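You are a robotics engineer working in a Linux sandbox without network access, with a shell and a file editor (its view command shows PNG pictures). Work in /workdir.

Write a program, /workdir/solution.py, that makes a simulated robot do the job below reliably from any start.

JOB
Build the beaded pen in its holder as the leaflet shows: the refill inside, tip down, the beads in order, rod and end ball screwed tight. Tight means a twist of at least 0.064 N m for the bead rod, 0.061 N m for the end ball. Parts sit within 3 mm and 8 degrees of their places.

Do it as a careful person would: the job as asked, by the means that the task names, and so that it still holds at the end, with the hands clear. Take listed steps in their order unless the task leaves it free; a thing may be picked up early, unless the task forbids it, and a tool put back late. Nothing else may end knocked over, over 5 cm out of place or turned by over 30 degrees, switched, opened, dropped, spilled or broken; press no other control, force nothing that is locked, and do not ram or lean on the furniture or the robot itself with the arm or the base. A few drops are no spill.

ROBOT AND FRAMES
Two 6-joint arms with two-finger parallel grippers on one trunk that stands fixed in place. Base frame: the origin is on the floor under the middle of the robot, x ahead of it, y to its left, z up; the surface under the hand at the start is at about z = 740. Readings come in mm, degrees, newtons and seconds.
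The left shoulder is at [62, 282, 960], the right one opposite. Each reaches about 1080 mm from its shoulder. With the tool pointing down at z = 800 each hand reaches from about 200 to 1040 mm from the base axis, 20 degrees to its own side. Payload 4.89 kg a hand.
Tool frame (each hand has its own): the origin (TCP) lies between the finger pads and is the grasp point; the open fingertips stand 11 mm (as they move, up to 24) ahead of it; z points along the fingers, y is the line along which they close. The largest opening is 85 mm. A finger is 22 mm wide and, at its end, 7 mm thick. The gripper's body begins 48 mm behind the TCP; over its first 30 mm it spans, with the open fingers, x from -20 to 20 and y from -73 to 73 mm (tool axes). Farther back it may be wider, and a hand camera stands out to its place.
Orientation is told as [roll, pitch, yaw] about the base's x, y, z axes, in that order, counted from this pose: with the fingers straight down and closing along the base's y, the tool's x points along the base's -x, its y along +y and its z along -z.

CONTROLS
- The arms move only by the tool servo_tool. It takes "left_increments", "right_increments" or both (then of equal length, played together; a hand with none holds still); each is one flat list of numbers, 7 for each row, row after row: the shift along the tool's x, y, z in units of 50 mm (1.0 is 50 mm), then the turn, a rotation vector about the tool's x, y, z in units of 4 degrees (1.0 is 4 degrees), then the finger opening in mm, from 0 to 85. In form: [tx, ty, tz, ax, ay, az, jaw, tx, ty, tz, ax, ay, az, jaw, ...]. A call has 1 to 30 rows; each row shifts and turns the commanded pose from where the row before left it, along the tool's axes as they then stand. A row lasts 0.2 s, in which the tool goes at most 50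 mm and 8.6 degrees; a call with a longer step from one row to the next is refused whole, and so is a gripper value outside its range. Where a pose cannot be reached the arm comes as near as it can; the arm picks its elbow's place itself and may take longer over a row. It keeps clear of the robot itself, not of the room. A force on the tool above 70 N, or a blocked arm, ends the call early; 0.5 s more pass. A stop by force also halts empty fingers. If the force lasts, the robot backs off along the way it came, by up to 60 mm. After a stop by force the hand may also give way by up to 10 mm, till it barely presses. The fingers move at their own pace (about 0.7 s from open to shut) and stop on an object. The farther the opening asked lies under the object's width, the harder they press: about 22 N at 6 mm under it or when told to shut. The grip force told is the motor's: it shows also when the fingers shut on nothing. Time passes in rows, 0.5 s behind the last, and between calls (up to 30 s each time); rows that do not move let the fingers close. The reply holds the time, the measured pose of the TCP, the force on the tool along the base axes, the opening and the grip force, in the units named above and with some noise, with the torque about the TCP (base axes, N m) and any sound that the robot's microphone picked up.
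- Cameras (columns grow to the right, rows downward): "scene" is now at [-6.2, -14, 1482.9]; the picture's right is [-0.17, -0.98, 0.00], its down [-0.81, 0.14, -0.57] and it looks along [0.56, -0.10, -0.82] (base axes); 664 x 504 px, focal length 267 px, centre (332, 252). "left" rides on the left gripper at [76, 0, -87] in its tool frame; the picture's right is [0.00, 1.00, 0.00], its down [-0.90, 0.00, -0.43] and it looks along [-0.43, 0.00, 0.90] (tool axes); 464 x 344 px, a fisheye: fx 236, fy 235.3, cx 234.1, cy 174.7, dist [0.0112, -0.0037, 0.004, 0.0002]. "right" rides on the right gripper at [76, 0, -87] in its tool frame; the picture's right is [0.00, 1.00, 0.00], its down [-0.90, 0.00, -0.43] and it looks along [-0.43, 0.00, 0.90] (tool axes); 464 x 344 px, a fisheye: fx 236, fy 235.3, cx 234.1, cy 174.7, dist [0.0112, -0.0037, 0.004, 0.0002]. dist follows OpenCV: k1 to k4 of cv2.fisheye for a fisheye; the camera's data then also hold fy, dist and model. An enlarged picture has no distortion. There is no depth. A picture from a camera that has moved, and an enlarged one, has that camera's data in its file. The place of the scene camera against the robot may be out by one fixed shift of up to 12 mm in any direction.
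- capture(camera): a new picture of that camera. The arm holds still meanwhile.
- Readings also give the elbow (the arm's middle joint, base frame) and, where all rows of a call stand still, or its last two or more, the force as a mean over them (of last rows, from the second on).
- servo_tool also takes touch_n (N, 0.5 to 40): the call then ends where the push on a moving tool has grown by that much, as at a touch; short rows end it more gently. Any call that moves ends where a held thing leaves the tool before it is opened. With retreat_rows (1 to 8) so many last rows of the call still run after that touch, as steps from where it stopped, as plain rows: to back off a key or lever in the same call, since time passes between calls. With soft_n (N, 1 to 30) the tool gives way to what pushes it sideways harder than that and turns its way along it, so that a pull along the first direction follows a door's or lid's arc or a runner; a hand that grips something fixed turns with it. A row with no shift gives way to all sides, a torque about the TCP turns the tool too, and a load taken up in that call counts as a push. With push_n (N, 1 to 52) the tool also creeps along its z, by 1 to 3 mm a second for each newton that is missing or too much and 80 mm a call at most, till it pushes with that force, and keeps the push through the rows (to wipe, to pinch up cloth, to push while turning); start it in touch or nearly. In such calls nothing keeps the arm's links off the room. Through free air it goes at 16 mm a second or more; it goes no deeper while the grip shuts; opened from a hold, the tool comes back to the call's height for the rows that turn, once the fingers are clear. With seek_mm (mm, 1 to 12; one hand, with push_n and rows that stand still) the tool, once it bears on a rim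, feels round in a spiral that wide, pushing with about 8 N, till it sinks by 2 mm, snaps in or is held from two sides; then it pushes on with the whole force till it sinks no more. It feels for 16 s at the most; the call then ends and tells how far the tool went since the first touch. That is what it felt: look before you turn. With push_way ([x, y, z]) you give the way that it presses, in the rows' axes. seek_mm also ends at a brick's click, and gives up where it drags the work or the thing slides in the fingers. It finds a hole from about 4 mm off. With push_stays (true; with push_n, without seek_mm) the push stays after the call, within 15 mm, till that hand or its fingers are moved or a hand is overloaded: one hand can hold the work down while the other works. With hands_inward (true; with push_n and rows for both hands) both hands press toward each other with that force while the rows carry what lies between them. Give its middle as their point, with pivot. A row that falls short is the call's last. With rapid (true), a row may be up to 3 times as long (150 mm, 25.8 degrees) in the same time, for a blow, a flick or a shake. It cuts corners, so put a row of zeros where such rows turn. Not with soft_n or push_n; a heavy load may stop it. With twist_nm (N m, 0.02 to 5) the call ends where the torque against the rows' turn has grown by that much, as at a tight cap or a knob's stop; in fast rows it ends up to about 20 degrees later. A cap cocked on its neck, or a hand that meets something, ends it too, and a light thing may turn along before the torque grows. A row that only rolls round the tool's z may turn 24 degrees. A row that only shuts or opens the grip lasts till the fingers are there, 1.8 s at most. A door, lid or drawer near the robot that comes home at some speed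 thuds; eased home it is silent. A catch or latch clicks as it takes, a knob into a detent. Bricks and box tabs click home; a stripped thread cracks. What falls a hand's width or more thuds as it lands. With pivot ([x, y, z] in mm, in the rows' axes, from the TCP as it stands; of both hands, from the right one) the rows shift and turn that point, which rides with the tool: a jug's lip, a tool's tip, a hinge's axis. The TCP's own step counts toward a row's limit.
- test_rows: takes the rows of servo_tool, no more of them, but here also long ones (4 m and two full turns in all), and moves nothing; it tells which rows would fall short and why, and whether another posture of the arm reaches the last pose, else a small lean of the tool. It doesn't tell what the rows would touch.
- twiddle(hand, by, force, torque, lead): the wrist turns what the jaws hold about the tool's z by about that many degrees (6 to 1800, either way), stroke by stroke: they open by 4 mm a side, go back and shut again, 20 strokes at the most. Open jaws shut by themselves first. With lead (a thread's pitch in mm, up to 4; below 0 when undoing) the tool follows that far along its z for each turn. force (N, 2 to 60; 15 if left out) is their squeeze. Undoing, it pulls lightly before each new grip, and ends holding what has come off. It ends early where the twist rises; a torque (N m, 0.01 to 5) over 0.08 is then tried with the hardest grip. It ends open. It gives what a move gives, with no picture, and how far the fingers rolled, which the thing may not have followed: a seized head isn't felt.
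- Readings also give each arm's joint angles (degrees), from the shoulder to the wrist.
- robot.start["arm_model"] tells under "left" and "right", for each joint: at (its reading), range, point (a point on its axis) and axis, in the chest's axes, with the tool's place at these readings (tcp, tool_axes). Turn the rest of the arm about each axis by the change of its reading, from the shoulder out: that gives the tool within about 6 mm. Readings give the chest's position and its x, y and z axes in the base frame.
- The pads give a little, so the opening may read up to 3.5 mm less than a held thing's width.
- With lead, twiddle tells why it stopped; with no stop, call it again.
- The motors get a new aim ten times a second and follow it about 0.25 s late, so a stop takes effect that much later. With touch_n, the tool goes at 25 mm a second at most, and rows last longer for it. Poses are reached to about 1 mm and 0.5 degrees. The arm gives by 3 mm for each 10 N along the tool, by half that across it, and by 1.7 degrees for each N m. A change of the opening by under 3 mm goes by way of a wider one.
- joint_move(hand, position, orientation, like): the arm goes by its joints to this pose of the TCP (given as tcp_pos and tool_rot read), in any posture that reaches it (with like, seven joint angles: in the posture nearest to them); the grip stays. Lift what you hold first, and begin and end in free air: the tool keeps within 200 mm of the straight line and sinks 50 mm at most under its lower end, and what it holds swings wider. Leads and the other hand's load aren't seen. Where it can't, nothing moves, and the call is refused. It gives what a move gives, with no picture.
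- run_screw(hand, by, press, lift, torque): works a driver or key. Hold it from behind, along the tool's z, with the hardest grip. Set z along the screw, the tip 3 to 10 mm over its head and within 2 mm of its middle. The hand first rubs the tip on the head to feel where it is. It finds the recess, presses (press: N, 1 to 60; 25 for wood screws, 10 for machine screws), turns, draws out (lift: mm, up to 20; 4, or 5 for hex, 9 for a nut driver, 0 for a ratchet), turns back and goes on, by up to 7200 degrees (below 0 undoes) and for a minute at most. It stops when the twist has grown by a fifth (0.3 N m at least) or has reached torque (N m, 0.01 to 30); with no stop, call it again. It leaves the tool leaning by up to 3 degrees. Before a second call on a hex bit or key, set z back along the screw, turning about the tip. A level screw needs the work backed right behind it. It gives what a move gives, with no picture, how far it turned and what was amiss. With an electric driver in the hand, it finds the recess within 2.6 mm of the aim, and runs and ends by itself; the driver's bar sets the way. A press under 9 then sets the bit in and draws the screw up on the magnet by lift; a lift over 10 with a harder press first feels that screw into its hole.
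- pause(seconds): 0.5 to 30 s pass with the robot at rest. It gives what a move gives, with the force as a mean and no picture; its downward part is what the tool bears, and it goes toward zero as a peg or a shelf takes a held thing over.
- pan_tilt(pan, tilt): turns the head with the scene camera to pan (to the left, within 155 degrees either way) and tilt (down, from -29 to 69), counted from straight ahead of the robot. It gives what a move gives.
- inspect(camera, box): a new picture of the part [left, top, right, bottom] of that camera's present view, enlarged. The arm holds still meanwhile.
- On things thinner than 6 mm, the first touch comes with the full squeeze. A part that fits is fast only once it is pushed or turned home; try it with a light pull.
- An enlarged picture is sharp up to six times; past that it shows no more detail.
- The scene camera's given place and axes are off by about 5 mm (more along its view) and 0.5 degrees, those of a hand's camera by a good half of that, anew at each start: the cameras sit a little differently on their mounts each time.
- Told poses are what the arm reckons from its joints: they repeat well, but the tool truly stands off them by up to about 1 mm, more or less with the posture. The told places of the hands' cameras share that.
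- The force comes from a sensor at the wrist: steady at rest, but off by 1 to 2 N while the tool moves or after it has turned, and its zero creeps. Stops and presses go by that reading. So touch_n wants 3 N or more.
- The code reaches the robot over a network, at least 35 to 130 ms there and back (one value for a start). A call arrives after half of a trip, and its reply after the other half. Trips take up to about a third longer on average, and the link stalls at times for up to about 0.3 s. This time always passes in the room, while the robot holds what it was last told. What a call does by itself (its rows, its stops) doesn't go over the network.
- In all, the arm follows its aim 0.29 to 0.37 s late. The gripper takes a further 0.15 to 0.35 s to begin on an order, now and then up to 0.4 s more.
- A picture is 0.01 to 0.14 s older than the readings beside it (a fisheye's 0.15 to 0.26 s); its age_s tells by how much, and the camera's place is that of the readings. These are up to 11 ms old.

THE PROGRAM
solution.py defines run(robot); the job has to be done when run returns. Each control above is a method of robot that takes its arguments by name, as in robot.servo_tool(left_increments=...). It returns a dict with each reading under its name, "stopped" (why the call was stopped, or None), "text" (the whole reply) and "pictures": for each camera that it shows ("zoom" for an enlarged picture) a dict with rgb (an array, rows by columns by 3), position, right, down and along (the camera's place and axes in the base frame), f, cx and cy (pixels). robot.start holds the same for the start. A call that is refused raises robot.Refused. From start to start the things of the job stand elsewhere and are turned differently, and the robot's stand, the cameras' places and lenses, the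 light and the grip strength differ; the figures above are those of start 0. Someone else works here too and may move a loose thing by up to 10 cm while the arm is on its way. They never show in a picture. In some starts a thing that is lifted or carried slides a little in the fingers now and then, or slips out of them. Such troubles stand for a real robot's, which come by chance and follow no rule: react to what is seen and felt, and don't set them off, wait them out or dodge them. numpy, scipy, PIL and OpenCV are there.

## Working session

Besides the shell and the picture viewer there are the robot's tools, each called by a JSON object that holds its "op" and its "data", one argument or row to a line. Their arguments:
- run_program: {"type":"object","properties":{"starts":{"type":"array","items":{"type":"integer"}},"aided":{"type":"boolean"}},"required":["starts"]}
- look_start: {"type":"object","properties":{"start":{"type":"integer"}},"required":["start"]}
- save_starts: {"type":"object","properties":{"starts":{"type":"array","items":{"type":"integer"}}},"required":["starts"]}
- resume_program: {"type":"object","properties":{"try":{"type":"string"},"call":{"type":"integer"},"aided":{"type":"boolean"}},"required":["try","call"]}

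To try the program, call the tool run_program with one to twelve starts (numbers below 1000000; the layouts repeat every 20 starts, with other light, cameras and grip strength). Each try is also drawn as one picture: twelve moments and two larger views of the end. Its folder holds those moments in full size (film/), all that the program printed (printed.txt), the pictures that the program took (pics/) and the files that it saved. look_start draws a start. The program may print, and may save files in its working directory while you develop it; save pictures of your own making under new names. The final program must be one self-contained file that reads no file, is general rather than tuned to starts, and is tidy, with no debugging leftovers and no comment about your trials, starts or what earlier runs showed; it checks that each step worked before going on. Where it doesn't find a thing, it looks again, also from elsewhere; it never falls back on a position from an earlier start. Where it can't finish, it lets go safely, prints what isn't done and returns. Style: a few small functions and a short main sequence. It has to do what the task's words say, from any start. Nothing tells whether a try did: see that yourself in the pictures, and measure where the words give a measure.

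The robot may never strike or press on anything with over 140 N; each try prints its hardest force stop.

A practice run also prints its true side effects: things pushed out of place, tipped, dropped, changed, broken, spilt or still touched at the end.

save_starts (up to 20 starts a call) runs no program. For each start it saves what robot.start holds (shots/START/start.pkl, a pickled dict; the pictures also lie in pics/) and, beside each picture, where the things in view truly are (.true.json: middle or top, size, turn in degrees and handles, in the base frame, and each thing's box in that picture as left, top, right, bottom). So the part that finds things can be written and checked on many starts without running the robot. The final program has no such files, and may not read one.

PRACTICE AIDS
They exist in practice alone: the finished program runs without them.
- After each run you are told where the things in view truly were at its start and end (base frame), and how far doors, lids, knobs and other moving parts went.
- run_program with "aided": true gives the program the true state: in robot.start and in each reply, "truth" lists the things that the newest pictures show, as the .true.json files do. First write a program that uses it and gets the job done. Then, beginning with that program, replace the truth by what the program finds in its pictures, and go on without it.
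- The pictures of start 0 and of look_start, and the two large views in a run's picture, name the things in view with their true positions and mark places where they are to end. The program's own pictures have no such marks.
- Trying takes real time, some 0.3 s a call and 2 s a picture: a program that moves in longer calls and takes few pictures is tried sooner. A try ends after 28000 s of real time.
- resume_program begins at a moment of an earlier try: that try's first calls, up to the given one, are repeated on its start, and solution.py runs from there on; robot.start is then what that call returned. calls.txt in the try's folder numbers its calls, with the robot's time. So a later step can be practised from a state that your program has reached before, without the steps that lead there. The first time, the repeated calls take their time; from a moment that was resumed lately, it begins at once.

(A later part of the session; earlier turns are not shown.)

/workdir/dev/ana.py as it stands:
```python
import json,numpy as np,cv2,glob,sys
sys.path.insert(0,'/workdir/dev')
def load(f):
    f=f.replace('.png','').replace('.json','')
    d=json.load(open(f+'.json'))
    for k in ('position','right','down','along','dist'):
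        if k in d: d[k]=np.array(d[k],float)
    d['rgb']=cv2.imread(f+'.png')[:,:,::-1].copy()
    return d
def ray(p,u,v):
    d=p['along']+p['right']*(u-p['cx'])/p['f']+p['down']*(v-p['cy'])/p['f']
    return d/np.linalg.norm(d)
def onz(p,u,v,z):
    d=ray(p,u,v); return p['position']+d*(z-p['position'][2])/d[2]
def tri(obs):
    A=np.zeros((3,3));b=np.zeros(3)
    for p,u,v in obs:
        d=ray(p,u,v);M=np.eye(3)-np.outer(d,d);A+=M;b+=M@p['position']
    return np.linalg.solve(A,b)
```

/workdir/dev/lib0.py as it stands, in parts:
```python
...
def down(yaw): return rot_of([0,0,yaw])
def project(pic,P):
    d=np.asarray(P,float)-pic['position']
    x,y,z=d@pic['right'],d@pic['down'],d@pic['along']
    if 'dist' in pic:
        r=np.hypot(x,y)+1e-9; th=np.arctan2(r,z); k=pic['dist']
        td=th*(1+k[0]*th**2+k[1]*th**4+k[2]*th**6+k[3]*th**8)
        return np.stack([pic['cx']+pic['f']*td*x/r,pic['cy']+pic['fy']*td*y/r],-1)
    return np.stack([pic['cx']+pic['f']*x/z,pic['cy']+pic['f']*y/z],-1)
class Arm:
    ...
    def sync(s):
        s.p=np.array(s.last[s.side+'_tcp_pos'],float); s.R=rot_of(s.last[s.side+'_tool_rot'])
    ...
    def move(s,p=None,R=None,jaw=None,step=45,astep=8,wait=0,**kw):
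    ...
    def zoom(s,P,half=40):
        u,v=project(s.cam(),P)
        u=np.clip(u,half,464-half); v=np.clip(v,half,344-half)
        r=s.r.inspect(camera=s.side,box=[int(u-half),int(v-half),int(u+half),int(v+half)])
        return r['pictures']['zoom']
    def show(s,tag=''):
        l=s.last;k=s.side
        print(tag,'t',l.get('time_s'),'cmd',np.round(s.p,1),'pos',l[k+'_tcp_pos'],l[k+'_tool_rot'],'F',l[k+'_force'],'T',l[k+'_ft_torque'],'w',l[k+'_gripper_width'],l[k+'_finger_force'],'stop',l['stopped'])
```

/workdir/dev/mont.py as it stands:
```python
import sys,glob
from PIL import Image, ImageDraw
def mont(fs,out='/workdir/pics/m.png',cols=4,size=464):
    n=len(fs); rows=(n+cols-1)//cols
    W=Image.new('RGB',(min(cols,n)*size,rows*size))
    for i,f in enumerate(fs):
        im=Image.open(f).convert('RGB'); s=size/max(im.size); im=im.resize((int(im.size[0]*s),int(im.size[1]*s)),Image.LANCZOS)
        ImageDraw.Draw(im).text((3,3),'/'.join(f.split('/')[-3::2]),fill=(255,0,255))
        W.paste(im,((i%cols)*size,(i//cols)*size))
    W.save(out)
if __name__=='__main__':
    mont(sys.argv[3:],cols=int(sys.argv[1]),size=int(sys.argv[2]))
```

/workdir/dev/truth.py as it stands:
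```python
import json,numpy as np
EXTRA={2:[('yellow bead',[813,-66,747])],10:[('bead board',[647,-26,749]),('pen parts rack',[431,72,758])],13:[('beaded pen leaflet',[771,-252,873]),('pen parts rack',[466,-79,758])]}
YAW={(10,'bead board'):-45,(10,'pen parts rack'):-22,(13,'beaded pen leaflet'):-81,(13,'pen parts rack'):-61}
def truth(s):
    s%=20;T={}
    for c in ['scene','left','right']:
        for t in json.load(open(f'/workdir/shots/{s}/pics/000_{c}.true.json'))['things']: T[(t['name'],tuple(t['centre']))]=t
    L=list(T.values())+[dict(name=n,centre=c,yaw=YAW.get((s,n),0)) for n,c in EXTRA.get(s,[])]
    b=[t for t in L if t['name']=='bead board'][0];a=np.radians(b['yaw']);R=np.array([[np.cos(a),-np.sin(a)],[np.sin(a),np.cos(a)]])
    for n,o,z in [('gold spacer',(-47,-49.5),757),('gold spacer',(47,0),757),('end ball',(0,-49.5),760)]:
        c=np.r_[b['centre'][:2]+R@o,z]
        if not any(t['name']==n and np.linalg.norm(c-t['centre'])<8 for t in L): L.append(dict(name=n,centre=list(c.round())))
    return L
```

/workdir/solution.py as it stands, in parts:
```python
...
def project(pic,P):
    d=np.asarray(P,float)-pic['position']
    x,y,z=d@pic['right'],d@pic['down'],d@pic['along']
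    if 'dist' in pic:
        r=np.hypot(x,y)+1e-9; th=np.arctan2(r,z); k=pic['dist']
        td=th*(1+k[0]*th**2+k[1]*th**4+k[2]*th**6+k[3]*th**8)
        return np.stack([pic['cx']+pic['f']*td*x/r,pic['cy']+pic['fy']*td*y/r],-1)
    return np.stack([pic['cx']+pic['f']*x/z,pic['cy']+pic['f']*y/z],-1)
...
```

View /workdir/pics/m.png

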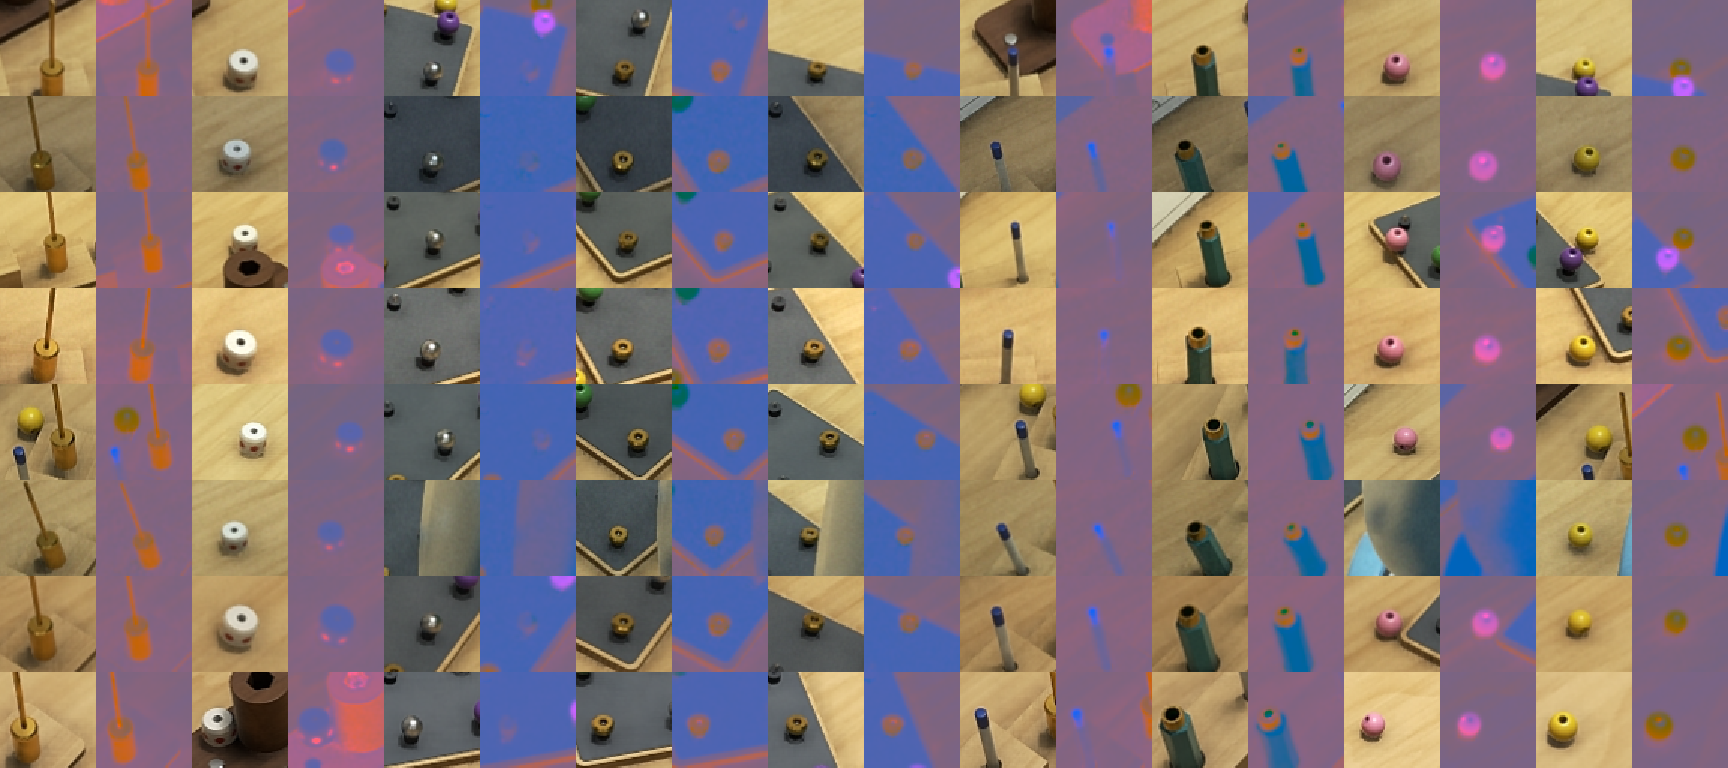

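```bash
cd /workdir; python3 - <<'E'
from dev.ana import *
from dev.lib0 import project
from dev.truth import truth
import collections
def feat(p):
    f=np.log(cv2.GaussianBlur(p['rgb'].astype(np.float32),(0,0),.8)+4); return np.dstack([f[...,0]-f[...,1],f[...,2]-f[...,1],f[...,1]])
M={'pink bead':lambda u,v,l:(u>.12)&(v>.25),'yellow bead':lambda u,v,l:(v<-.35)&(u<.12),'dotted bead':lambda u,v,l:(v>.2)&(u<0)&(l>-.5),'gold spacer':lambda u,v,l:(v<-.1)&(u>0)&(l<.1),'bead rod':lambda u,v,l:(v<-.35)&(u>.1),'ink refill':lambda u,v,l:v>.6,'pen barrel':lambda u,v,l:(u<-.35)&(v>.1),'bead board':lambda u,v,l:(v>.3)&(l<-.4),'green bead':lambda u,v,l:(u<-.35)&(v<.2),'purple bead':lambda u,v,l:(u>.1)&(v>.7),'beaded pen leaflet':lambda u,v,l:(v>.1)&(l>-.4),'holder':lambda u,v,l:(u>.15)&(l<-.7)}
S=collections.defaultdict(list)
for s in [2,4,6,7,9,10,11,13,15,17]:
    fs=sorted(glob.glob(f'runs/010_start{s}/pics/*zoom.png'))
    for cam,pics in (('s',[load(f) for f in fs[:4]]),('h',[load(f) for f in fs[4:]])):
        F=[feat(p) for p in pics]; a=np.concatenate([f.reshape(-1,3) for f in F]); ok=(a[:,0]>.05)&(a[:,1]<-.25)&(a[:,2]>np.median(a[:,2])); w=np.median(a[ok],0)
        for t in truth(s)+[dict(name='holder',centre=None)]:
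            if t['name'] not in M: continue
            for p,f in zip(pics,F):
                g=f-w; m=M[t['name']](*np.moveaxis(g,2,0)); n,lab,st,ce=cv2.connectedComponentsWithStats(m.astype(np.uint8))
                if t['centre'] is None:
                    ids=[j for j in range(1,n) if 1500<st[j,4]<9000]
                else:
                    c=np.array(t['centre'],float)+[0,0,35*(t['name'] in ('ink refill','pen barrel'))-30*(t['name']=='bead rod')]; uv=project(p,c)
                    big=t['name'] in('bead board','beaded pen leaflet')
                    ids=[j for j in range(1,n) if np.hypot(*(ce[j]-uv))<(80 if big else 24) and st[j,4]>(2000 if big else 10)]
                if ids:
                    j=max(ids,key=lambda j:st[j,4]); S[t['name'],cam].append(np.r_[np.median(g[lab==j],0),st[j,4]]); break
for k in sorted(S):
    a=np.array(S[k]); print(k,len(a),'med',np.median(a,0).round(2),'min',a.min(0).round(2),'max',a.max(0).round(2))
E
```

```text
('bead board', 'h') 6 med [-2.200e-01  4.000e-01 -4.900e-01  5.905e+03] min [-2.400e-01  3.700e-01 -7.100e-01  2.376e+03] max [-2.000e-01  4.100e-01 -4.600e-01  7.128e+03]
('bead board', 's') 10 med [-2.1000e-01  4.3000e-01 -5.9000e-01  1.1331e+04] min [-2.500e-01  4.100e-01 -7.300e-01  3.694e+03] max [-1.8000e-01  4.3000e-01 -5.2000e-01  1.9762e+04]
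('bead rod', 'h') 10 med [ 0.15 -0.51 -0.57 86.  ] min [ 0.13 -0.76 -1.04 69.  ] max [  0.21  -0.45  -0.22 154.  ]
('bead rod', 's') 10 med [ 2.3e-01 -6.7e-01 -6.8e-01  4.1e+02] min [ 1.90e-01 -8.70e-01 -8.50e-01  1.98e+02] max [ 2.80e-01 -5.40e-01 -6.10e-01  8.25e+02]
('beaded pen leaflet', 'h') 1 med [-1.1000e-01  2.7000e-01  2.0000e-01  5.4812e+04] min [-1.1000e-01  2.7000e-01  2.0000e-01  5.4812e+04] max [-1.1000e-01  2.7000e-01  2.0000e-01  5.4812e+04]
('beaded pen leaflet', 's') 2 med [-1.100000e-01  3.100000e-01  0.000000e+00  1.540705e+05] min [-1.20000e-01  3.10000e-01 -1.00000e-02  1.06269e+05] max [-1.00000e-01  3.10000e-01  1.00000e-02  2.01872e+05]
('dotted bead', 'h') 9 med [-1.20e-01  2.90e-01  4.10e-01  1.34e+02] min [-1.6e-01  2.6e-01 -4.0e-02  1.0e+02] max [-1.10e-01  3.30e-01  6.20e-01  1.56e+02]
('dotted bead', 's') 10 med [-1.40e-01  3.40e-01  2.60e-01  2.35e+02] min [-1.6e-01  3.0e-01  5.0e-02  9.2e+01] max [-1.10e-01  3.50e-01  3.90e-01  3.51e+02]
('gold spacer', 'h') 4 med [ 4.0e-02 -2.4e-01 -4.1e-01  6.2e+01] min [ 0.03 -0.33 -0.56 18.  ] max [ 0.08 -0.19 -0.09 71.  ]
('gold spacer', 's') 20 med [ 8.00e-02 -3.20e-01 -6.10e-01  1.24e+02] min [ 2.0e-02 -3.6e-01 -1.0e+00  7.2e+01] max [ 1.50e-01 -2.80e-01 -3.50e-01  9.95e+02]
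('green bead', 'h') 9 med [-5.60e-01 -1.40e-01 -2.80e-01  1.52e+02] min [ -0.59  -0.18  -0.82 137.  ] max [-5.40e-01 -8.00e-02 -3.00e-02  1.59e+02]
('green bead', 's') 9 med [-6.40e-01 -2.50e-01 -4.70e-01  2.64e+02] min [ -0.67  -0.3   -0.58 185.  ] max [-6.10e-01 -2.10e-01 -4.10e-01  3.68e+02]
('holder', 's') 8 med [ 1.800e-01  4.000e-02 -1.190e+00  3.431e+03] min [ 1.600e-01 -3.300e-01 -1.580e+00  1.889e+03] max [ 2.200e-01  1.500e-01 -1.110e+00  4.877e+03]
('ink refill', 'h') 7 med [-0.21  0.71 -0.9  14.  ] min [-0.28  0.67 -1.11 11.  ] max [-0.14  0.76 -0.64 22.  ]
('ink refill', 's') 10 med [-0.23  0.79 -1.02 41.  ] min [-0.3   0.73 -1.16 20.  ] max [-0.17  0.83 -0.79 60.  ]
('pen barrel', 'h') 8 med [ -0.51   0.24  -0.7  154.5 ] min [-0.66  0.21 -0.86 15.  ] max [ -0.38   0.25  -0.41 246.  ]
('pen barrel', 's') 3 med [ -0.5    0.25  -0.98 136.  ] min [-0.58  0.24 -1.05 39.  ] max [-4.00e-01  2.50e-01 -9.10e-01  3.95e+02]
('pink bead', 'h') 8 med [  0.24   0.44  -0.16 117.5 ] min [ 0.22  0.4  -0.44 80.  ] max [3.20e-01 4.80e-01 5.00e-02 1.21e+02]
('pink bead', 's') 9 med [  0.3    0.48  -0.37 209.  ] min [  0.28   0.47  -0.45 149.  ] max [ 3.40e-01  5.10e-01 -2.60e-01  3.58e+02]
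('purple bead', 'h') 7 med [ 0.18  0.94 -0.69 89.  ] min [ 0.14  0.89 -0.85 72.  ] max [  0.2    0.97  -0.54 103.  ]
('purple bead', 's') 8 med [  0.24   1.02  -1.03 182.5 ] min [  0.2    1.    -1.11 147.  ] max [ 2.90e-01  1.03e+00 -9.50e-01  3.13e+02]
('yellow bead', 'h') 9 med [ 3.00e-02 -6.40e-01  1.00e-01  1.13e+02] min [-0.   -0.75 -0.18 95.  ] max [ 5.00e-02 -5.60e-01  3.10e-01  1.35e+02]
('yellow bead', 's') 10 med [ 2.000e-02 -8.200e-01 -5.000e-02  2.045e+02] min [ 1.00e-02 -9.00e-01 -1.10e-01  1.24e+02] max [ 3.0e-02 -7.8e-01  0.0e+00  3.2e+02]
```

```bash
cd /workdir
tail -4 runs/008_start0/calls.txt; cat > dev/e8.py <<'E'
def tr(r,n): print([(t['centre'],t['tilt'],t['foot_top_z'],t['yaw']) for t in r.get('truth',[]) if n in t['name']])
def extra(r): print('   >>',[l for l in r['text'].split('\n') if not l.startswith(('left','right','chest','head'))])
def run(robot):
    R=Arm(robot,'right'); R.jaw=0
    H=np.array([600.1,6.07,793.7])
    for i in range(3):
        R.last=robot.twiddle(hand='right',by=1800,force=20,torque=.1,lead=.8); R.sync(); R.show('tw'); extra(R.last)
        tr(robot.capture(camera='right'),'rod')
        if 'twist' in R.last['text'] or R.last['stopped']: break
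    R.zoom(H+[0,0,45],45)
    R.move(jaw=30); R.move([H[0],H[1],950],down(45),wait=1); R.zoom(H+[0,0,110],38)
    for name,P,yaw,zt,seat,w in [('pink',(567.2,-33,747),45,767,844.5+7,16),('spacer',(557,-190,757),-26,777,859+3,13),('dotted',(579,131,748),45,768,865+8,19),('spacer',(664,-185,757),-26,777,881+3,13),('yellow',(742,-17,747),45,767,887+7,16),('ball',(600,-210,759.3),-26,779,907,13)]:
        R.move([P[0],P[1],950],down(yaw),jaw=w+12); R.move([P[0],P[1],zt+30]); R.zoom(P,38);R.move([P[0],P[1],zt],touch_n=5); R.move(jaw=0,wait=1); R.show(name)
        R.move([P[0],P[1],950]); R.move([H[0],H[1],950],down(45)); d=zt-P[2]
        R.move([H[0],H[1],908+12+d],wait=1); R.zoom(H+[0,0,118],38)
        R.move([H[0],H[1],(seat+d+6) if name!='ball' else 920],touch_n=4); R.show(' down')
        if name=='ball': break
        R.move(jaw=w+12,wait=1); R.move([H[0],H[1],950]); tr(robot.capture(camera='right'),name)
    R.zoom(H+[0,0,112],38)
    for i in range(3):
        R.last=robot.twiddle(hand='right',by=1800,force=20,torque=.1,lead=.5); R.sync(); R.show('tw'); extra(R.last)
        tr(robot.capture(camera='right'),'ball')
        if 'twist' in R.last['text'] or R.last['stopped']: break
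    R.move(jaw=40); R.move([H[0],H[1],960]);R.move([H[0]-30,H[1]-30,950],down(45)@Rot.from_euler('y',-35,degrees=True).as_matrix(),jaw=85);R.zoom(H+[0,0,80],90)
E
cat dev/lib0.py dev/e8.py > solution.py
```

```text
97 105.6 s inspect
98 107.5 s servo_tool
99 107.5 s inspect
100 107.5 s capture
```

{"op": "resume_program", "data": {
  "try": "runs/008_start0",
  "call": 98,
  "aided": true
}}

```text
start 0: the program ran to its end; ended at 314 s after 91 calls; force stops 0; side effects: none; picture: runs/011_start0/film.png
truly, at the start (base frame, mm): pen barrel middle [405.0, 130.0, 785.0], turned -55.0 degrees; ink refill middle [432.0, 93.0, 785.0], turned -55.0 degrees; pink bead middle [567.0, -33.0, 747.0], turned 28.0 degrees; gold spacer middle [557.0, -190.0, 757.0], turned -26.0 degrees; dotted bead middle [579.0, 131.0, 748.0], turned 146.0 degrees; gold spacer middle [664.0, -185.0, 757.0], turned -26.0 degrees; yellow bead middle [742.0, -17.0, 747.0], turned -17.0 degrees; bead rod middle [458.0, 54.0, 790.0], turned -55.0 degrees; end ball middle [600.0, -210.0, 760.0], turned -26.0 degrees; purple bead middle [642.0, -230.0, 761.0], turned -26.0 degrees; green bead middle [579.0, -145.0, 761.0], turned -26.0 degrees; beaded pen leaflet middle [794.0, 142.0, 873.0], turned -48.0 degrees; bead board middle [621.0, -165.0, 749.0], turned -26.0 degrees; green tape middle [823.0, -372.0, 749.0], turned -155.0 degrees; pen parts rack middle [431.0, 93.0, 758.0], turned -55.0 degrees; eraser middle [876.0, -319.0, 748.0], turned -37.0 degrees
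truly, at the end (base frame, mm): pen barrel middle [600.0, 6.0, 788.0], turned -45.0 degrees; ink refill middle [660.0, 36.0, 743.0], turned -115.0 degrees; pink bead middle [567.0, -33.0, 747.0], turned 28.0 degrees; gold spacer middle [590.0, 27.0, 751.0], turned -142.0 degrees; dotted bead middle [464.0, 103.0, 750.0], turned -13.0 degrees; gold spacer middle [447.0, 134.0, 743.0], turned -167.0 degrees; yellow bead middle [364.0, 61.0, 748.0], turned 153.0 degrees; bead rod middle [598.0, 7.0, 864.0], turned -38.0 degrees; end ball middle [550.0, 71.0, 746.0], turned -135.0 degrees; green bead middle [579.0, -145.0, 761.0], turned -25.0 degrees; bead board middle [621.0, -165.0, 749.0], turned -26.0 degrees; pen parts rack middle [431.0, 93.0, 758.0], turned -55.0 degrees; purple bead middle [642.0, -230.0, 761.0], turned -26.0 degrees; beaded pen leaflet middle [794.0, 142.0, 873.0], turned -48.0 degrees
truly, parts that move: club box left front ear turns from 90 (shut) to 0 (open) degrees: -0 at the start, -0 to -0 on the way, -0 at the end
 was asked; the commanded pose now lies on the row's line, as far along as the tool got
[([591.0, 27.0, 754.0], 35, [746.0, 761.0], 42.0), ([663.0, -185.0, 757.0], 0, [754.0, 760.0], -26.0)]
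dotted t 233.7 cmd [579. 131. 768.] pos [578.8, 130.3, 767.7] [-0.4, 0.0, 45.0] F [0.3, 0.0, 0.4] T [-0.02, 0.03, -0.01] w 18.5 21.5 stop None
 down t 239.1 cmd [600.    5.8 935.5] pos [600.0, 5.8, 935.5] [-0.4, 0.0, 45.0] F [0.1, 0.2, 1.6] T [-0.03, 0.0, 0.0] w 18.5 22.1 stop stopped in row 1 (right hand): the force on the tool changed by as much as was asked; the commanded pose now lies on the row's line, as far along as the tool got
[([525.0, 89.0, 750.0], 90, [739.0, 761.0], -12.0)]
spacer t 249.4 cmd [ 664. -185.  777.] pos [663.2, -184.6, 776.3] [-0.1, 0.0, -26.0] F [0.0, -0.7, -0.3] T [0.09, 0.0, 0.0] w 13.2 21.7 stop None
 down t 256.1 cmd [599.8   6.4 930.3] pos [599.8, 6.4, 930.3] [0.1, 0.1, 45.0] F [-0.4, 0.6, -0.7] T [-0.07, -0.03, 0.01] w 13.2 21.4 stop stopped in row 1 (right hand): the force on the tool changed by as much as was asked; the commanded pose now lies on the row's line, as far along as the tool got
[([588.0, 28.0, 751.0], 180, [748.0, 754.0], -143.0), ([447.0, 134.0, 743.0], 0, [740.0, 746.0], -167.0)]
yellow t 265.2 cmd [742. -17. 767.] pos [741.7, -16.9, 767.3] [0.1, 0.1, 45.0] F [-0.2, -0.1, -0.1] T [0.03, -0.02, 0.01] w 16.5 21.7 stop None
 down t 270.9 cmd [600.2   6.2 935.6] pos [600.2, 6.2, 935.6] [0.1, 0.1, 45.0] F [1.1, 0.0, 0.6] T [0.02, 0.17, 0.0] w 16.5 21.1 stop stopped in row 1 (right hand): the force on the tool changed by as much as was asked; the commanded pose now lies on the row's line, as far along as the tool got
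[([342.0, 27.0, 748.0], 75, [735.0, 761.0], -97.0)]
ball t 281.0 cmd [ 600. -210.  779.] pos [600.3, -210.0, 778.8] [0.3, -0.1, -25.9] F [0.1, 0.3, 0.1] T [-0.04, 0.03, 0.01] w 12.9 21.5 stop None
 down t 287.5 cmd [599.4   5.3 932.6] pos [599.4, 5.3, 932.6] [0.2, -0.2, 44.7] F [-0.1, 0.1, 0.4] T [0.03, 0.01, 0.0] w 12.9 21.6 stop stopped in row 1 (right hand): the force on the tool changed by as much as was asked; the commanded pose now lies on the row's line, as far along as the tool got
tw t 309.1 cmd [599.5   5.7 932.7] pos [599.5, 5.7, 932.7] [0.3, -0.2, 55.2] F [0.5, 0.3, -0.5] T [-0.03, 0.06, -0.02] w 0.0 12.3 stop the grip shut on nothing
   >> ['time_s: 309.1', 'heard: thud', 'fingers rolled: 170.0', 'strokes: 2', 'stopped: the grip shut on nothing']
[([550.0, 71.0, 746.0], 180, [740.0, 752.0], -135.0)]
```

```bash
cd /workdir; head -14 runs/011_start0/printed.txt | cut -c1-260; python3 dev/mont.py 5 380 $(ls runs/011_start0/pics/*zoom.png | tail -16 | head -10)
```

```text
tw t 172.2 cmd [600.3   6.  862.9] pos [600.3, 6.0, 862.9] [-0.5, 0.0, -124.6] F [-5.0, -8.4, 5.2] T [1.15, -0.66, 0.19] w 22.1 0.0 stop None
   >> ['time_s: 172.2', 'fingers rolled: 1070.0', 'strokes: 7']
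[([600.0, 6.0, 864.0], 0, [820.0, 908.0], -26.0)]
tw t 194.0 cmd [600.4   6.2 863.3] pos [600.4, 6.2, 863.3] [0.5, 0.4, 26.1] F [-1.2, -1.4, 1.1] T [0.19, -0.17, 0.02] w 22.1 0.1 stop the twist at the wrist rose to the torque asked for
   >> ['time_s: 194.0', 'fingers rolled: 8.0', 'strokes: 2', 'stopped: the twist at the wrist rose to the torque asked for']
[([600.0, 6.0, 864.0], 0, [820.0, 908.0], -42.0)]
pink t 203.2 cmd [573.8 -28.9 820.1] pos [574.1, -29.4, 820.4] [-0.2, -5.6, 45.4] F [0.4, 0.4, 7.3] T [0.23, -0.15, 0.02] w 0.0 16.0 stop None
 down t 207.9 cmd [602.4   7.8 932.6] pos [602.4, 7.8, 932.6] [0.0, 1.5, 44.8] F [0.5, -0.2, 0.9] T [0.02, 0.08, -0.03] w 0.0 12.3 stop stopped in row 1 (right hand): the force on the tool changed by as much as was asked; the commanded pose now lies on the row
[([567.0, -33.0, 747.0], 0, [740.0, 754.0], 28.0)]
spacer t 218.0 cmd [ 557. -190.  777.] pos [556.9, -190.1, 776.8] [0.0, 0.0, -26.1] F [-0.2, -0.1, 0.1] T [0.03, -0.04, -0.02] w 13.2 21.9 stop None
 down t 224.6 cmd [600.4   6.3 930.5] pos [600.4, 6.3, 930.5] [0.3, 0.0, 45.1] F [0.3, -0.2, 0.9] T [0.02, 0.04, 0.0] w 13.2 22.1 stop stopped in row 1 (right hand): the force on the tool changed by as much as was asked; the commanded pose now lies on the row'
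[([591.0, 27.0, 754.0], 35, [746.0, 761.0], 42.0), ([663.0, -185.0, 757.0], 0, [754.0, 760.0], -26.0)]
dotted t 233.7 cmd [579. 131. 768.] pos [578.8, 130.3, 767.7] [-0.4, 0.0, 45.0] F [0.3, 0.0, 0.4] T [-0.02, 0.03, -0.01] w 18.5 21.5 stop None
 down t 239.1 cmd [600.    5.8 935.5] pos [600.0, 5.8, 935.5] [-0.4, 0.0, 45.0] F [0.1, 0.2, 1.6] T [-0.03, 0.0, 0.0] w 18.5 22.1 stop stopped in row 1 (right hand): the force on the tool changed by as much as was asked; the commanded pose now lies on the row'
```

View /workdir/pics/m.png

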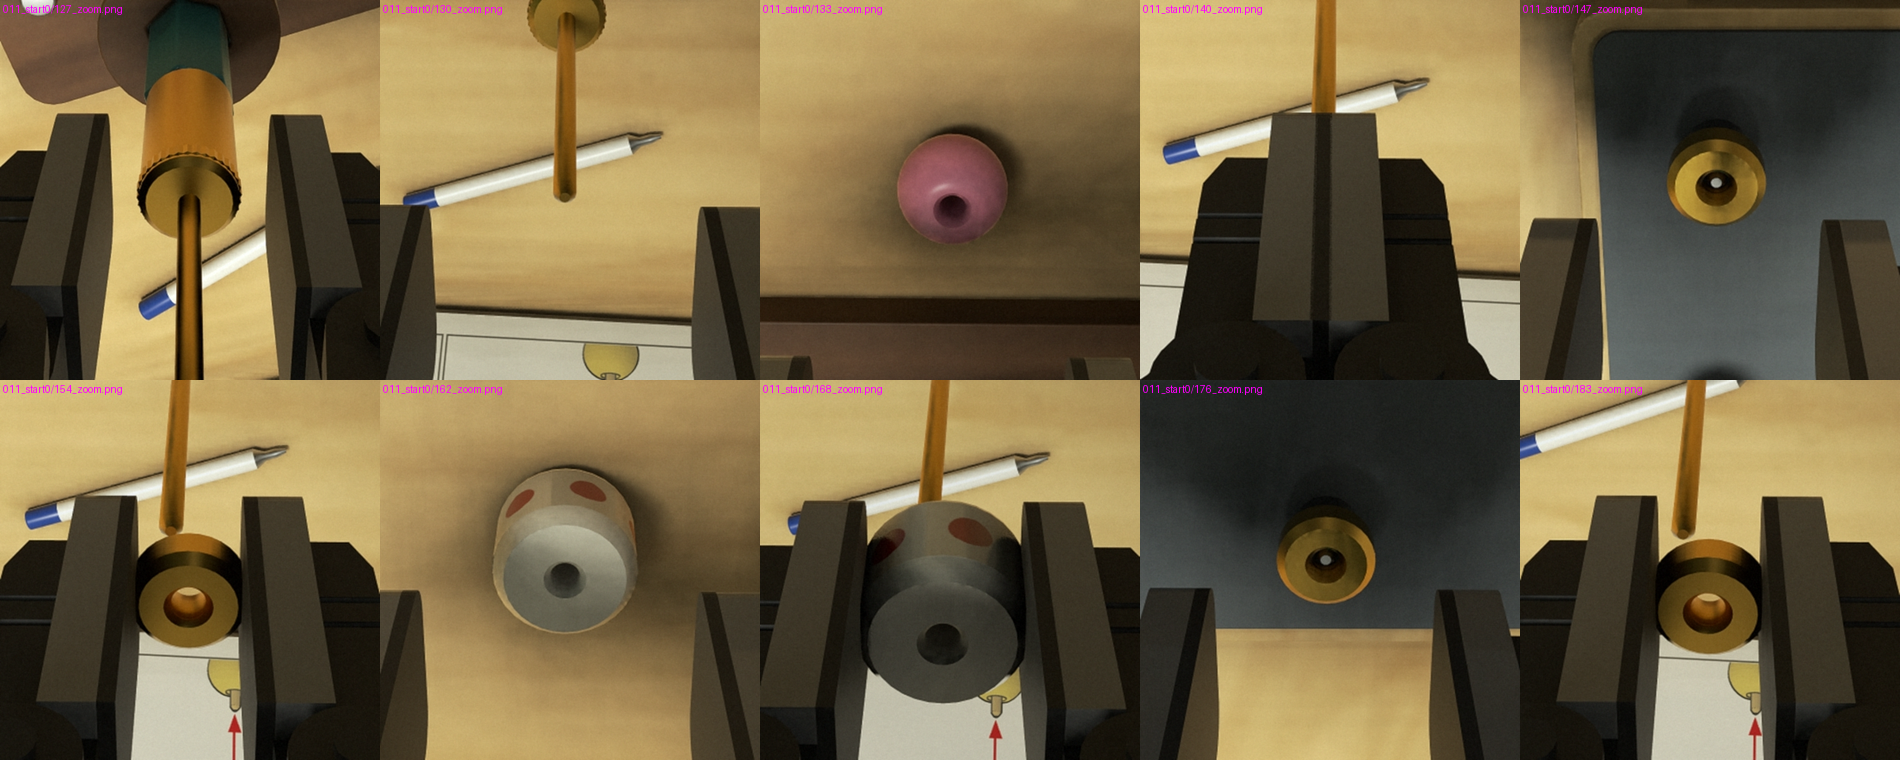

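```bash
cd /workdir
mkdir -p dev/src; cat > dev/src/a_geom.py <<'E'
"""Build the beaded pen in its holder with the right hand.

The head camera finds the parts by colour. The hand camera, calibrated on the holder, then fits
each part's outline on the table, in the fingers and on the pen. Units: mm, degrees, newtons.
"""
from dataclasses import dataclass

import cv2
import numpy as np
from scipy.optimize import least_squares
from scipy.spatial.transform import Rotation

TABLE = 740.0
UP = np.array([0.0, 0.0, 1.0])
FINGERTIP = 24.4                      # how far the nearly shut fingertips stand ahead of the TCP
RNG = np.random.default_rng(0)


class Trouble(Exception):
    """A step did not work out."""


# ---------------------------------------------------------------- poses (4 x 4 matrices)

def pose(place=(0, 0, 0), turn=(0, 0, 0)):
    """A pose from a place and a rotation vector in degrees."""
    out = np.eye(4)
    out[:3, :3] = Rotation.from_rotvec(np.array(turn, float), degrees=True).as_matrix()
    out[:3, 3] = place
    return out


def turn_of(frame):
    return Rotation.from_matrix(frame[:3, :3]).as_rotvec(degrees=True)


def apply(frame, points):
    return np.asarray(points, float) @ frame[:3, :3].T + frame[:3, 3]


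def unit(v):
    return v / (np.linalg.norm(v, axis=-1, keepdims=True) + 1e-12)


def heading(v):
    return np.degrees(np.arctan2(v[1], v[0]))


def angle(a, b):
    return np.degrees(np.arccos(np.clip(unit(a) @ unit(b), -1, 1)))


def swing(a, b):
    """The shortest rotation that takes direction a to direction b."""
    axis = np.cross(a, b)
    return pose(turn=(unit(axis) if np.linalg.norm(axis) > 1e-9 else np.array([1.0, 0, 0])) * angle(a, b))


def aim(yaw, pitch=0.0):
    """The tool's orientation: fingers down, then pitched so that the camera rises."""
    return pose(turn=(0, 0, yaw)) @ pose(turn=(0, 180, 0)) @ pose(turn=(0, pitch, 0))


def pin(frame, own, place):
    """The frame shifted so that its own point lies at the place."""
    return pose(np.asarray(place, float) - apply(frame, own)) @ frame


def raised(frame, height):
    return pose(UP * height) @ frame


E
cat > dev/src/b_shapes.py <<'E'
# ---------------------------------------------------------------- the parts' shapes

@dataclass
class Shape:
    """A round or six-sided thing, with z along its axis from its foot."""
    body: list               # (z, radius) of the solid, for what it hides
    rings: list = ()         # (z, radius) of circular edges
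    tubes: list = ()         # (z0, z1, radius)
    balls: list = ()         # (z, radius, half height)
    lines: list = ()         # (start, end) of straight edges
    middle: float = 0.0      # the height about which a fit turns it

    def edges(self, eye):
        """The outline as seen from the eye: points, tangents and whether they turn with it."""
        around = np.linspace(0, 2 * np.pi, 49)[:, None]
        across = unit(np.cross(UP, eye + [1e-6, 0, 0]))
        curves = [(r * np.c_[np.cos(around), np.sin(around), 0 * around] + z * UP, 1) for z, r in self.rings]
        curves += [(np.linspace(a, b, 3 + int(np.linalg.norm(np.subtract(a, b)) / 1.5)), 1) for a, b in self.lines]
        for z0, z1, r in self.tubes:
            lean = min(r / np.hypot(*eye[:2]), 1.0)
            for side in (-1, 1):
                foot = r * (side * np.sqrt(1 - lean ** 2) * across + lean * np.cross(across, UP))
                curves.append((foot + np.linspace(z0, z1, 4 + int((z1 - z0) / 1.5))[:, None] * UP, 1))
        for z, r, h in self.balls:
            seen = (eye - z * UP) / [r, r, h]
            k = 1 / (seen @ seen)
            rim = np.cos(around) * across + np.sin(around) * np.cross(unit(seen), across)
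            for half_step in (0, 1):
                rim = unit(rim + half_step * np.roll(rim[:-1], -1, 0)[np.r_[:48, 0]])
                curves.append(((seen * k + np.sqrt(1 - k) * rim) * [r, r, h] + z * UP, 0))
        return (np.vstack([(c[1:] + c[:-1]) / 2 for c, _ in curves]),
                np.vstack([unit(np.diff(c, axis=0)) for c, _ in curves]),
                np.concatenate([np.full(len(c) - 1, rigid, bool) for c, rigid in curves]))

    def hides(self, points):
        z, r = np.array(self.body, float).T
        return np.hypot(points[..., 0], points[..., 1]) < np.interp(points[..., 2], z, r, 0, 0) - 0.25


def hexagon(z, flat):
    corners = [apply(pose(UP * z, UP * a), (flat * 1.1547, 0, 0)) for a in range(30, 391, 60)]
    return list(zip(corners, corners[1:]))


def oval(z, r, h):
    return [(z - h * np.cos(a), r * np.sin(a)) for a in np.linspace(0, np.pi, 15)]


def stack(*placed):
    """One shape from (shape, height) pairs on one axis."""
    zs = np.arange(0, 130, 0.25)
    radii = [np.interp(zs - up, *np.array(s.body, float).T, 0, 0) for s, up in placed]
    return Shape(list(zip(zs, np.max(radii, 0))),
                 [(z + up, r) for s, up in placed for z, r in s.rings],
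                 [(a + up, b + up, r) for s, up in placed for a, b, r in s.tubes],
                 [(z + up, r, h) for s, up in placed for z, r, h in s.balls],
                 [(a + UP * up, b + UP * up) for s, up in placed for a, b in s.lines])


POST = Shape([(8, 17), (53.7, 17)], rings=[(53.7, 16.75)], lines=hexagon(53.7, 6.9), middle=53.7)
PLATE = Shape([(0, 17), (54, 17)], middle=8, lines=[
    ((-38, 25, 8), (38, 25, 8)), ((-38, -25, 8), (38, -25, 8)),
    ((45, -18, 8), (45, 18, 8)), ((-45, -18, 8), (-45, 18, 8))])
BARREL = Shape([(0, 2.5), (10, 6.5), (71.4, 6.5), (71.5, 5), (78.4, 5)],
               rings=[(78.5, 3.5), (78.5, 4.3), (71.5, 5)], middle=60,
               lines=hexagon(71.3, 6.45) + hexagon(10, 6.45)
               + [(a, a + 61 * UP) for a, _ in hexagon(10, 6.42)])
REFILL = Shape([(0, 0.8), (7.9, 1.6), (8, 2.8), (77.4, 2.8)], rings=[(8, 2.8), (67, 2.8), (77.4, 2.7)],
               tubes=[(8, 77, 2.8), (0.5, 5, 1.0)], middle=66)
ROD = Shape([(0, 6.75), (24, 6.9), (24.9, 5.7), (25, 1.5), (86.5, 1.5), (88, 0.6)],
            rings=[(0, 6.75), (25, 5.7), (24, 6.9), (25, 1.5), (88, 0.6)],
            tubes=[(0, 21, 6.75), (26, 86.5, 1.5)], middle=25)
ROUND = Shape(oval(7.1, 8, 7.5), rings=[(0, 2.7), (14.2, 2.7)], balls=[(7.1, 8, 7.5)], middle=7.1)
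DOTTED = Shape([(0, 7.8), (2.5, 9.5), (13.5, 9.5), (15.9, 7.8)],
               rings=[(16, 7.8), (16, 2.7), (0, 7.8), (0, 2.7), (2.5, 9.5), (13.5, 9.5)],
               tubes=[(2.5, 13.5, 9.5)], middle=8)
SPACER = Shape([(0, 5.5), (1, 6.6), (5, 6.6), (5.9, 5.5)],
               rings=[(6, 5.5), (6, 2.7), (0, 5.5), (0, 2.7), (1, 6.6), (5, 6.6)], middle=3)
BALL = Shape(oval(5.4, 6.5, 6.5), rings=[(0, 2.7)], balls=[(5.4, 6.5, 6.5)], middle=5.4)


E
cat > dev/src/c_view.py <<'E'
# ---------------------------------------------------------------- pictures and outline fits

class View:
    """An enlarged picture with its camera; tool and jaw say where the fingers were."""

    def __init__(self, picture, fix=np.eye(4), tool=None, jaw=85.0):
        self.told = pose(picture["position"])
        self.told[:3, :3] = np.column_stack([picture[k] for k in ("right", "down", "along")])
        self.camera, self.tool, self.jaw = self.told @ fix, tool, jaw
        self.rgb = np.asarray(picture["rgb"], np.float32)
        self.f, self.centre = picture["f"], np.array([picture["cx"], picture["cy"]]) - 0.5
        self.fields = {}

    @property
    def eye(self):
        return self.camera[:3, 3]

    def pixels(self, points):
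        seen = (points - self.eye) @ self.camera[:3, :3]
        return self.centre + self.f * seen[..., :2] / np.maximum(seen[..., 2:], 1)

    def sample(self, image, points):
        """The image's values where a 2-D array of points shows; 0 outside the picture."""
        return cv2.remap(image, self.pixels(points).astype(np.float32), None, cv2.INTER_LINEAR)

    def shows(self, points):
        """Which of the points lie in the picture and not behind a finger."""
        uv = self.pixels(points)
        shown = ((uv > 3) & (uv < np.array(self.rgb.shape[1::-1]) - 4)).all(-1)
        if self.tool is not None:
            way = apply(np.linalg.inv(self.tool), sight_lines(points, self.eye, np.arange(0.5, 150, 3)))
            finger = (abs(way[..., 0]) < 12) & (way[..., 2] < FINGERTIP + 0.5)
            shown &= ~(finger & (abs(way[..., 1]) > self.jaw / 2 - 0.2)).any(-1)
        return shown

    def edge_field(self, blur):
        """The picture's thinned edges as (cos, sin) of twice their direction, blurred."""
        if 0 not in self.fields:
            smooth = cv2.GaussianBlur(self.rgb, (0, 0), 1.5)
            gy, gx = np.gradient(smooth, axis=(0, 1))
            field = np.dstack([(gx * gx - gy * gy).sum(2), 2 * (gx * gy).sum(2)])
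            power = np.linalg.norm(field, axis=2)
            half = np.arctan2(field[..., 1], field[..., 0]) / 2
            grid = np.dstack(np.mgrid[:power.shape[0], :power.shape[1]][::-1]).astype(np.float32)
            step = np.dstack([np.cos(half), np.sin(half)])
            crest = np.all([power >= cv2.remap(power, grid + s * step, None, cv2.INTER_LINEAR) for s in (-1, 1)], 0)
            floor = 1.0 + 8 * np.median(power)
            self.fields[0] = field * (crest * abs(step).max(2) ** 0 / (power + floor))[..., None]
        if blur not in self.fields:
            self.fields[blur] = cv2.GaussianBlur(self.fields[0], (0, 0), blur) * np.float32(2.5 * blur)
        return self.fields[blur]


def sight_lines(points, eye, steps):
    return points[:, None] + unit(eye - points)[:, None] * steps[:, None]


def outline(view, shape, frame, floor=-np.inf):
    """The visible outline of a shape: points, their doubled normals in the picture, rigidity."""
    eye = apply(np.linalg.inv(frame), view.eye)
    own, tangents, rigid = shape.edges(eye)
    points = apply(frame, own)
    keep = ~shape.hides(sight_lines(own, eye, np.geomspace(0.3, 90, 45))).any(1)
    keep &= view.shows(points) & (points[:, 2] > floor)
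    du, dv = unit(view.pixels(points + 0.1 * tangents @ frame[:3, :3].T) - view.pixels(points)).T
    return points[keep], np.c_[dv * dv - du * du, -2 * du * dv][keep], rigid[keep]


def climb(score, reach, count, rounds):
    """The best six numbers within the reach, by a random search that breeds its best."""
    tries = np.vstack([np.zeros(6), RNG.uniform(-1, 1, (count, 6)) * reach])
    for n in range(rounds):
        best = tries[np.argsort(-score(tries))[:40]]
        a, b, c = best[RNG.integers(40, size=(3, 300))]
        young = a + 0.6 * (b - c) + RNG.normal(size=a.shape) * reach * 0.15 * 0.7 ** n
        tries = np.vstack([best, young.clip(-reach, reach)])
    return tries[0]


def locate(views, shape, guess, reach, axes=np.eye(4), floor=-np.inf):
    """Fit a shape's outline to the views; returns its pose and the share of the outline found.

    reach bounds the shifts (mm) and turns (degrees) from the guess, along the given axes.
    """
    reach, axes = np.array(reach, float), axes[:3, :3]
    frame, total, match = guess, np.zeros(6), 0.0
    for blur, span, count in ((4.0, reach, 4000), (2.0, np.minimum(reach, [1.5] * 3 + [5] * 3), 600),
                              (1.2, np.minimum(reach, [0.4] * 3 + [2] * 3), 300)):
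        pivot = apply(frame, UP * shape.middle)
        seen = [(view, *outline(view, shape, frame, floor)) for view in views]
        seen = [s for s in seen if len(s[1])]
        size = sum(len(s[1]) for s in seen)
        if size < 15:
            return guess, 0.0

        def found(steps):
            turns = Rotation.from_rotvec(steps[:, 3:] @ axes.T, degrees=True).as_matrix()
            rows = []
            for view, points, normals, rigid in seen:
                moved = np.where(rigid[:, None], (points - pivot) @ turns.transpose(0, 2, 1) + pivot, points)
                field = view.sample(view.edge_field(blur), moved + (steps[:, :3] @ axes.T)[:, None])
                rows.append((field * normals).sum(2).clip(-0.2, 1.0))
            return np.hstack(rows)

        def score(steps):
            return found(steps).mean(1) - 0.02 * (((total + steps) / (reach + 1e-9)) ** 2).sum(1)

        step = climb(score, span, count, 12)
        total += step
        match = (found(step[None]) > 0.3).mean()
        frame = pose(pivot + axes @ step[:3], axes @ step[3:]) @ pose(-pivot) @ frame
    return frame, match


E
cat > dev/vt.py <<'E'
import sys,glob,json,time
sys.path.insert(0,'/workdir')
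exec(''.join(open(f).read() for f in sorted(glob.glob('/workdir/dev/src/*.py'))))
from dev.ana import load
from PIL import Image,ImageDraw
def overlay(view,shape,frame,floor=-np.inf,text='',guess=None,size=464):
    im=Image.fromarray((255*(view.rgb/255)**.75).astype(np.uint8));D=ImageDraw.Draw(im)
    for fr,c in ((guess,(0,90,255)),(frame,(0,255,0))):
        if fr is None: continue
        for u,v in view.pixels(outline(view,shape,fr,floor)[0]): D.rectangle([u,v,u+(c[1]>200),v+(c[1]>200)],fill=c)
    D.text((3,3),text,fill=(255,0,255)); return im.resize((size,size*im.size[1]//im.size[0]))
def sheet(ims,cols=4,out='/workdir/pics/m.png'):
    w,h=ims[0].size;W=Image.new('RGB',(w*min(cols,len(ims)),h*((len(ims)+cols-1)//cols)))
    for i,im in enumerate(ims): W.paste(im,((i%cols)*w,(i//cols)*h))
    W.save(out)
E
cat > dev/t1.py <<'E'
from dev.vt import *
CAMT=pose((76,0,-87));CAMT[:3,:3]=np.array([[0,-.9018,-.4321],[1,0,0],[0,-.4321,.9018]])
FIX=pose(CAMT[:3,:3].T@[-2.207,.189,-.43],np.degrees([.00283,.00251,-.00733]))
def V(f,jaw=85):
    p=load('runs/'+f+'_zoom'); v=View(p,FIX); v.tool=v.told@np.linalg.inv(CAMT); v.jaw=jaw; return v
r7='007_start0/pics/';r4='004_start0/pics/';r11='011_start0/pics/';r8='008_start0/pics/';r6='006_start0/pics/'
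S=[3,3,2,0,0,0];H=[3,1,4,0,12,0]
cases=[('post',[V(r4+'020'),V(r6+'005')],POST,pose((599,5,740)),[3,3,2,0,0,30],None,-1),
('plate',[V(r4+'003')],PLATE,pose((600,6,740),(0,0,-30)),[1,1,0,0,0,90],None,-1),
('barrel',[V(r4+'012'),V(r7+'010')],BARREL,pose((404,131,746)),[3,3,2,1,1,30],None,777),
('refill',[V(r4+'014'),V(r7+'009')],REFILL,pose((431,94,746)),[3,3,2,3,3,0],None,777),
('rod',[V(r4+'017'),V(r7+'006')],ROD,pose((459,55,746)),[3,3,2,1,1,0],None,-1),
('pink',[V(r4+'029'),V(r7+'022')],ROUND,pose((566,-32,740)),[3,3,2,10,10,0],None,-1),
('dotted',[V(r4+'034'),V(r7+'028')],DOTTED,pose((578,132,740)),S,None,-1),
('spacer',[V(r4+'025'),V(r7+'015')],SPACER,pose((556,-191,754)),S,None,-1),
('ball',[V(r4+'024'),V(r7+'016')],BALL,pose((601,-211,754)),S,None,-1),
('barrel h',[V(r6+'049',12.9),V(r6+'050',12.9)],BARREL,pose((405,130,816),(0,0,5)),H,1,-1),
('refill h',[V(r6+'070',5.6),V(r6+'071',5.6)],REFILL,pose((432.4,93.2,816)),H,1,-1),
('spacer h',[V(r11+'154',13.2)],SPACER,pose((600.2,6,917)),H,1,-1),
('dotted h',[V(r11+'168',18.5)],DOTTED,pose((600.2,6,912)),H,1,-1)]
ims=[]
for n,vs,sh,g,re,ax,fl in cases:
    t=time.time();f,m=locate(vs,sh,g,re,vs[0].tool if ax else np.eye(4),fl);print(n,f[:3,3].round(2),turn_of(f).round(1),round(m,2),round(time.time()-t,1))
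    ims+=[overlay(v,sh,f,fl,n) for v in vs]
sheet(ims[:12]);sheet(ims[12:],out='pics/m2.png')
E
python3 -m dev.t1
```

```text
post [599.79   6.09 740.73] [ 0.   0.  14.8] 0.92 0.4
plate [598.5    4.55 740.  ] [  0.    0.  -44.8] 0.4 0.2
barrel [404.39 130.05 746.09] [0.3 0.  5.7] 0.87 0.7
refill [430.78  93.17 746.35] [0.5 1.2 0. ] 0.64 0.4
rod [457.61  54.36 746.24] [ 0.2 -0.2 -0. ] 0.75 1.2
pink [565.9  -32.92 740.03] [ 0.3  3.2 -0. ] 0.71 0.5
dotted [578.77 130.44 740.45] [0. 0. 0.] 0.77 0.6
spacer [ 557.04 -189.96  753.78] [0. 0. 0.] 0.8 0.5
ball [ 599.38 -210.05  753.68] [0. 0. 0.] 0.65 0.3
barrel h [406.52 130.63 817.37] [ 1.3 -2.1  5. ] 0.71 0.7
refill h [430.92  92.04 815.57] [-1.2  1.8 -0. ] 0.74 0.4
spacer h [600.17   6.45 916.69] [ 1. -1. -0.] 0.77 0.2
dotted h [598.95   5.06 914.78] [ 0.4 -0.4  0. ] 0.8 0.2
```

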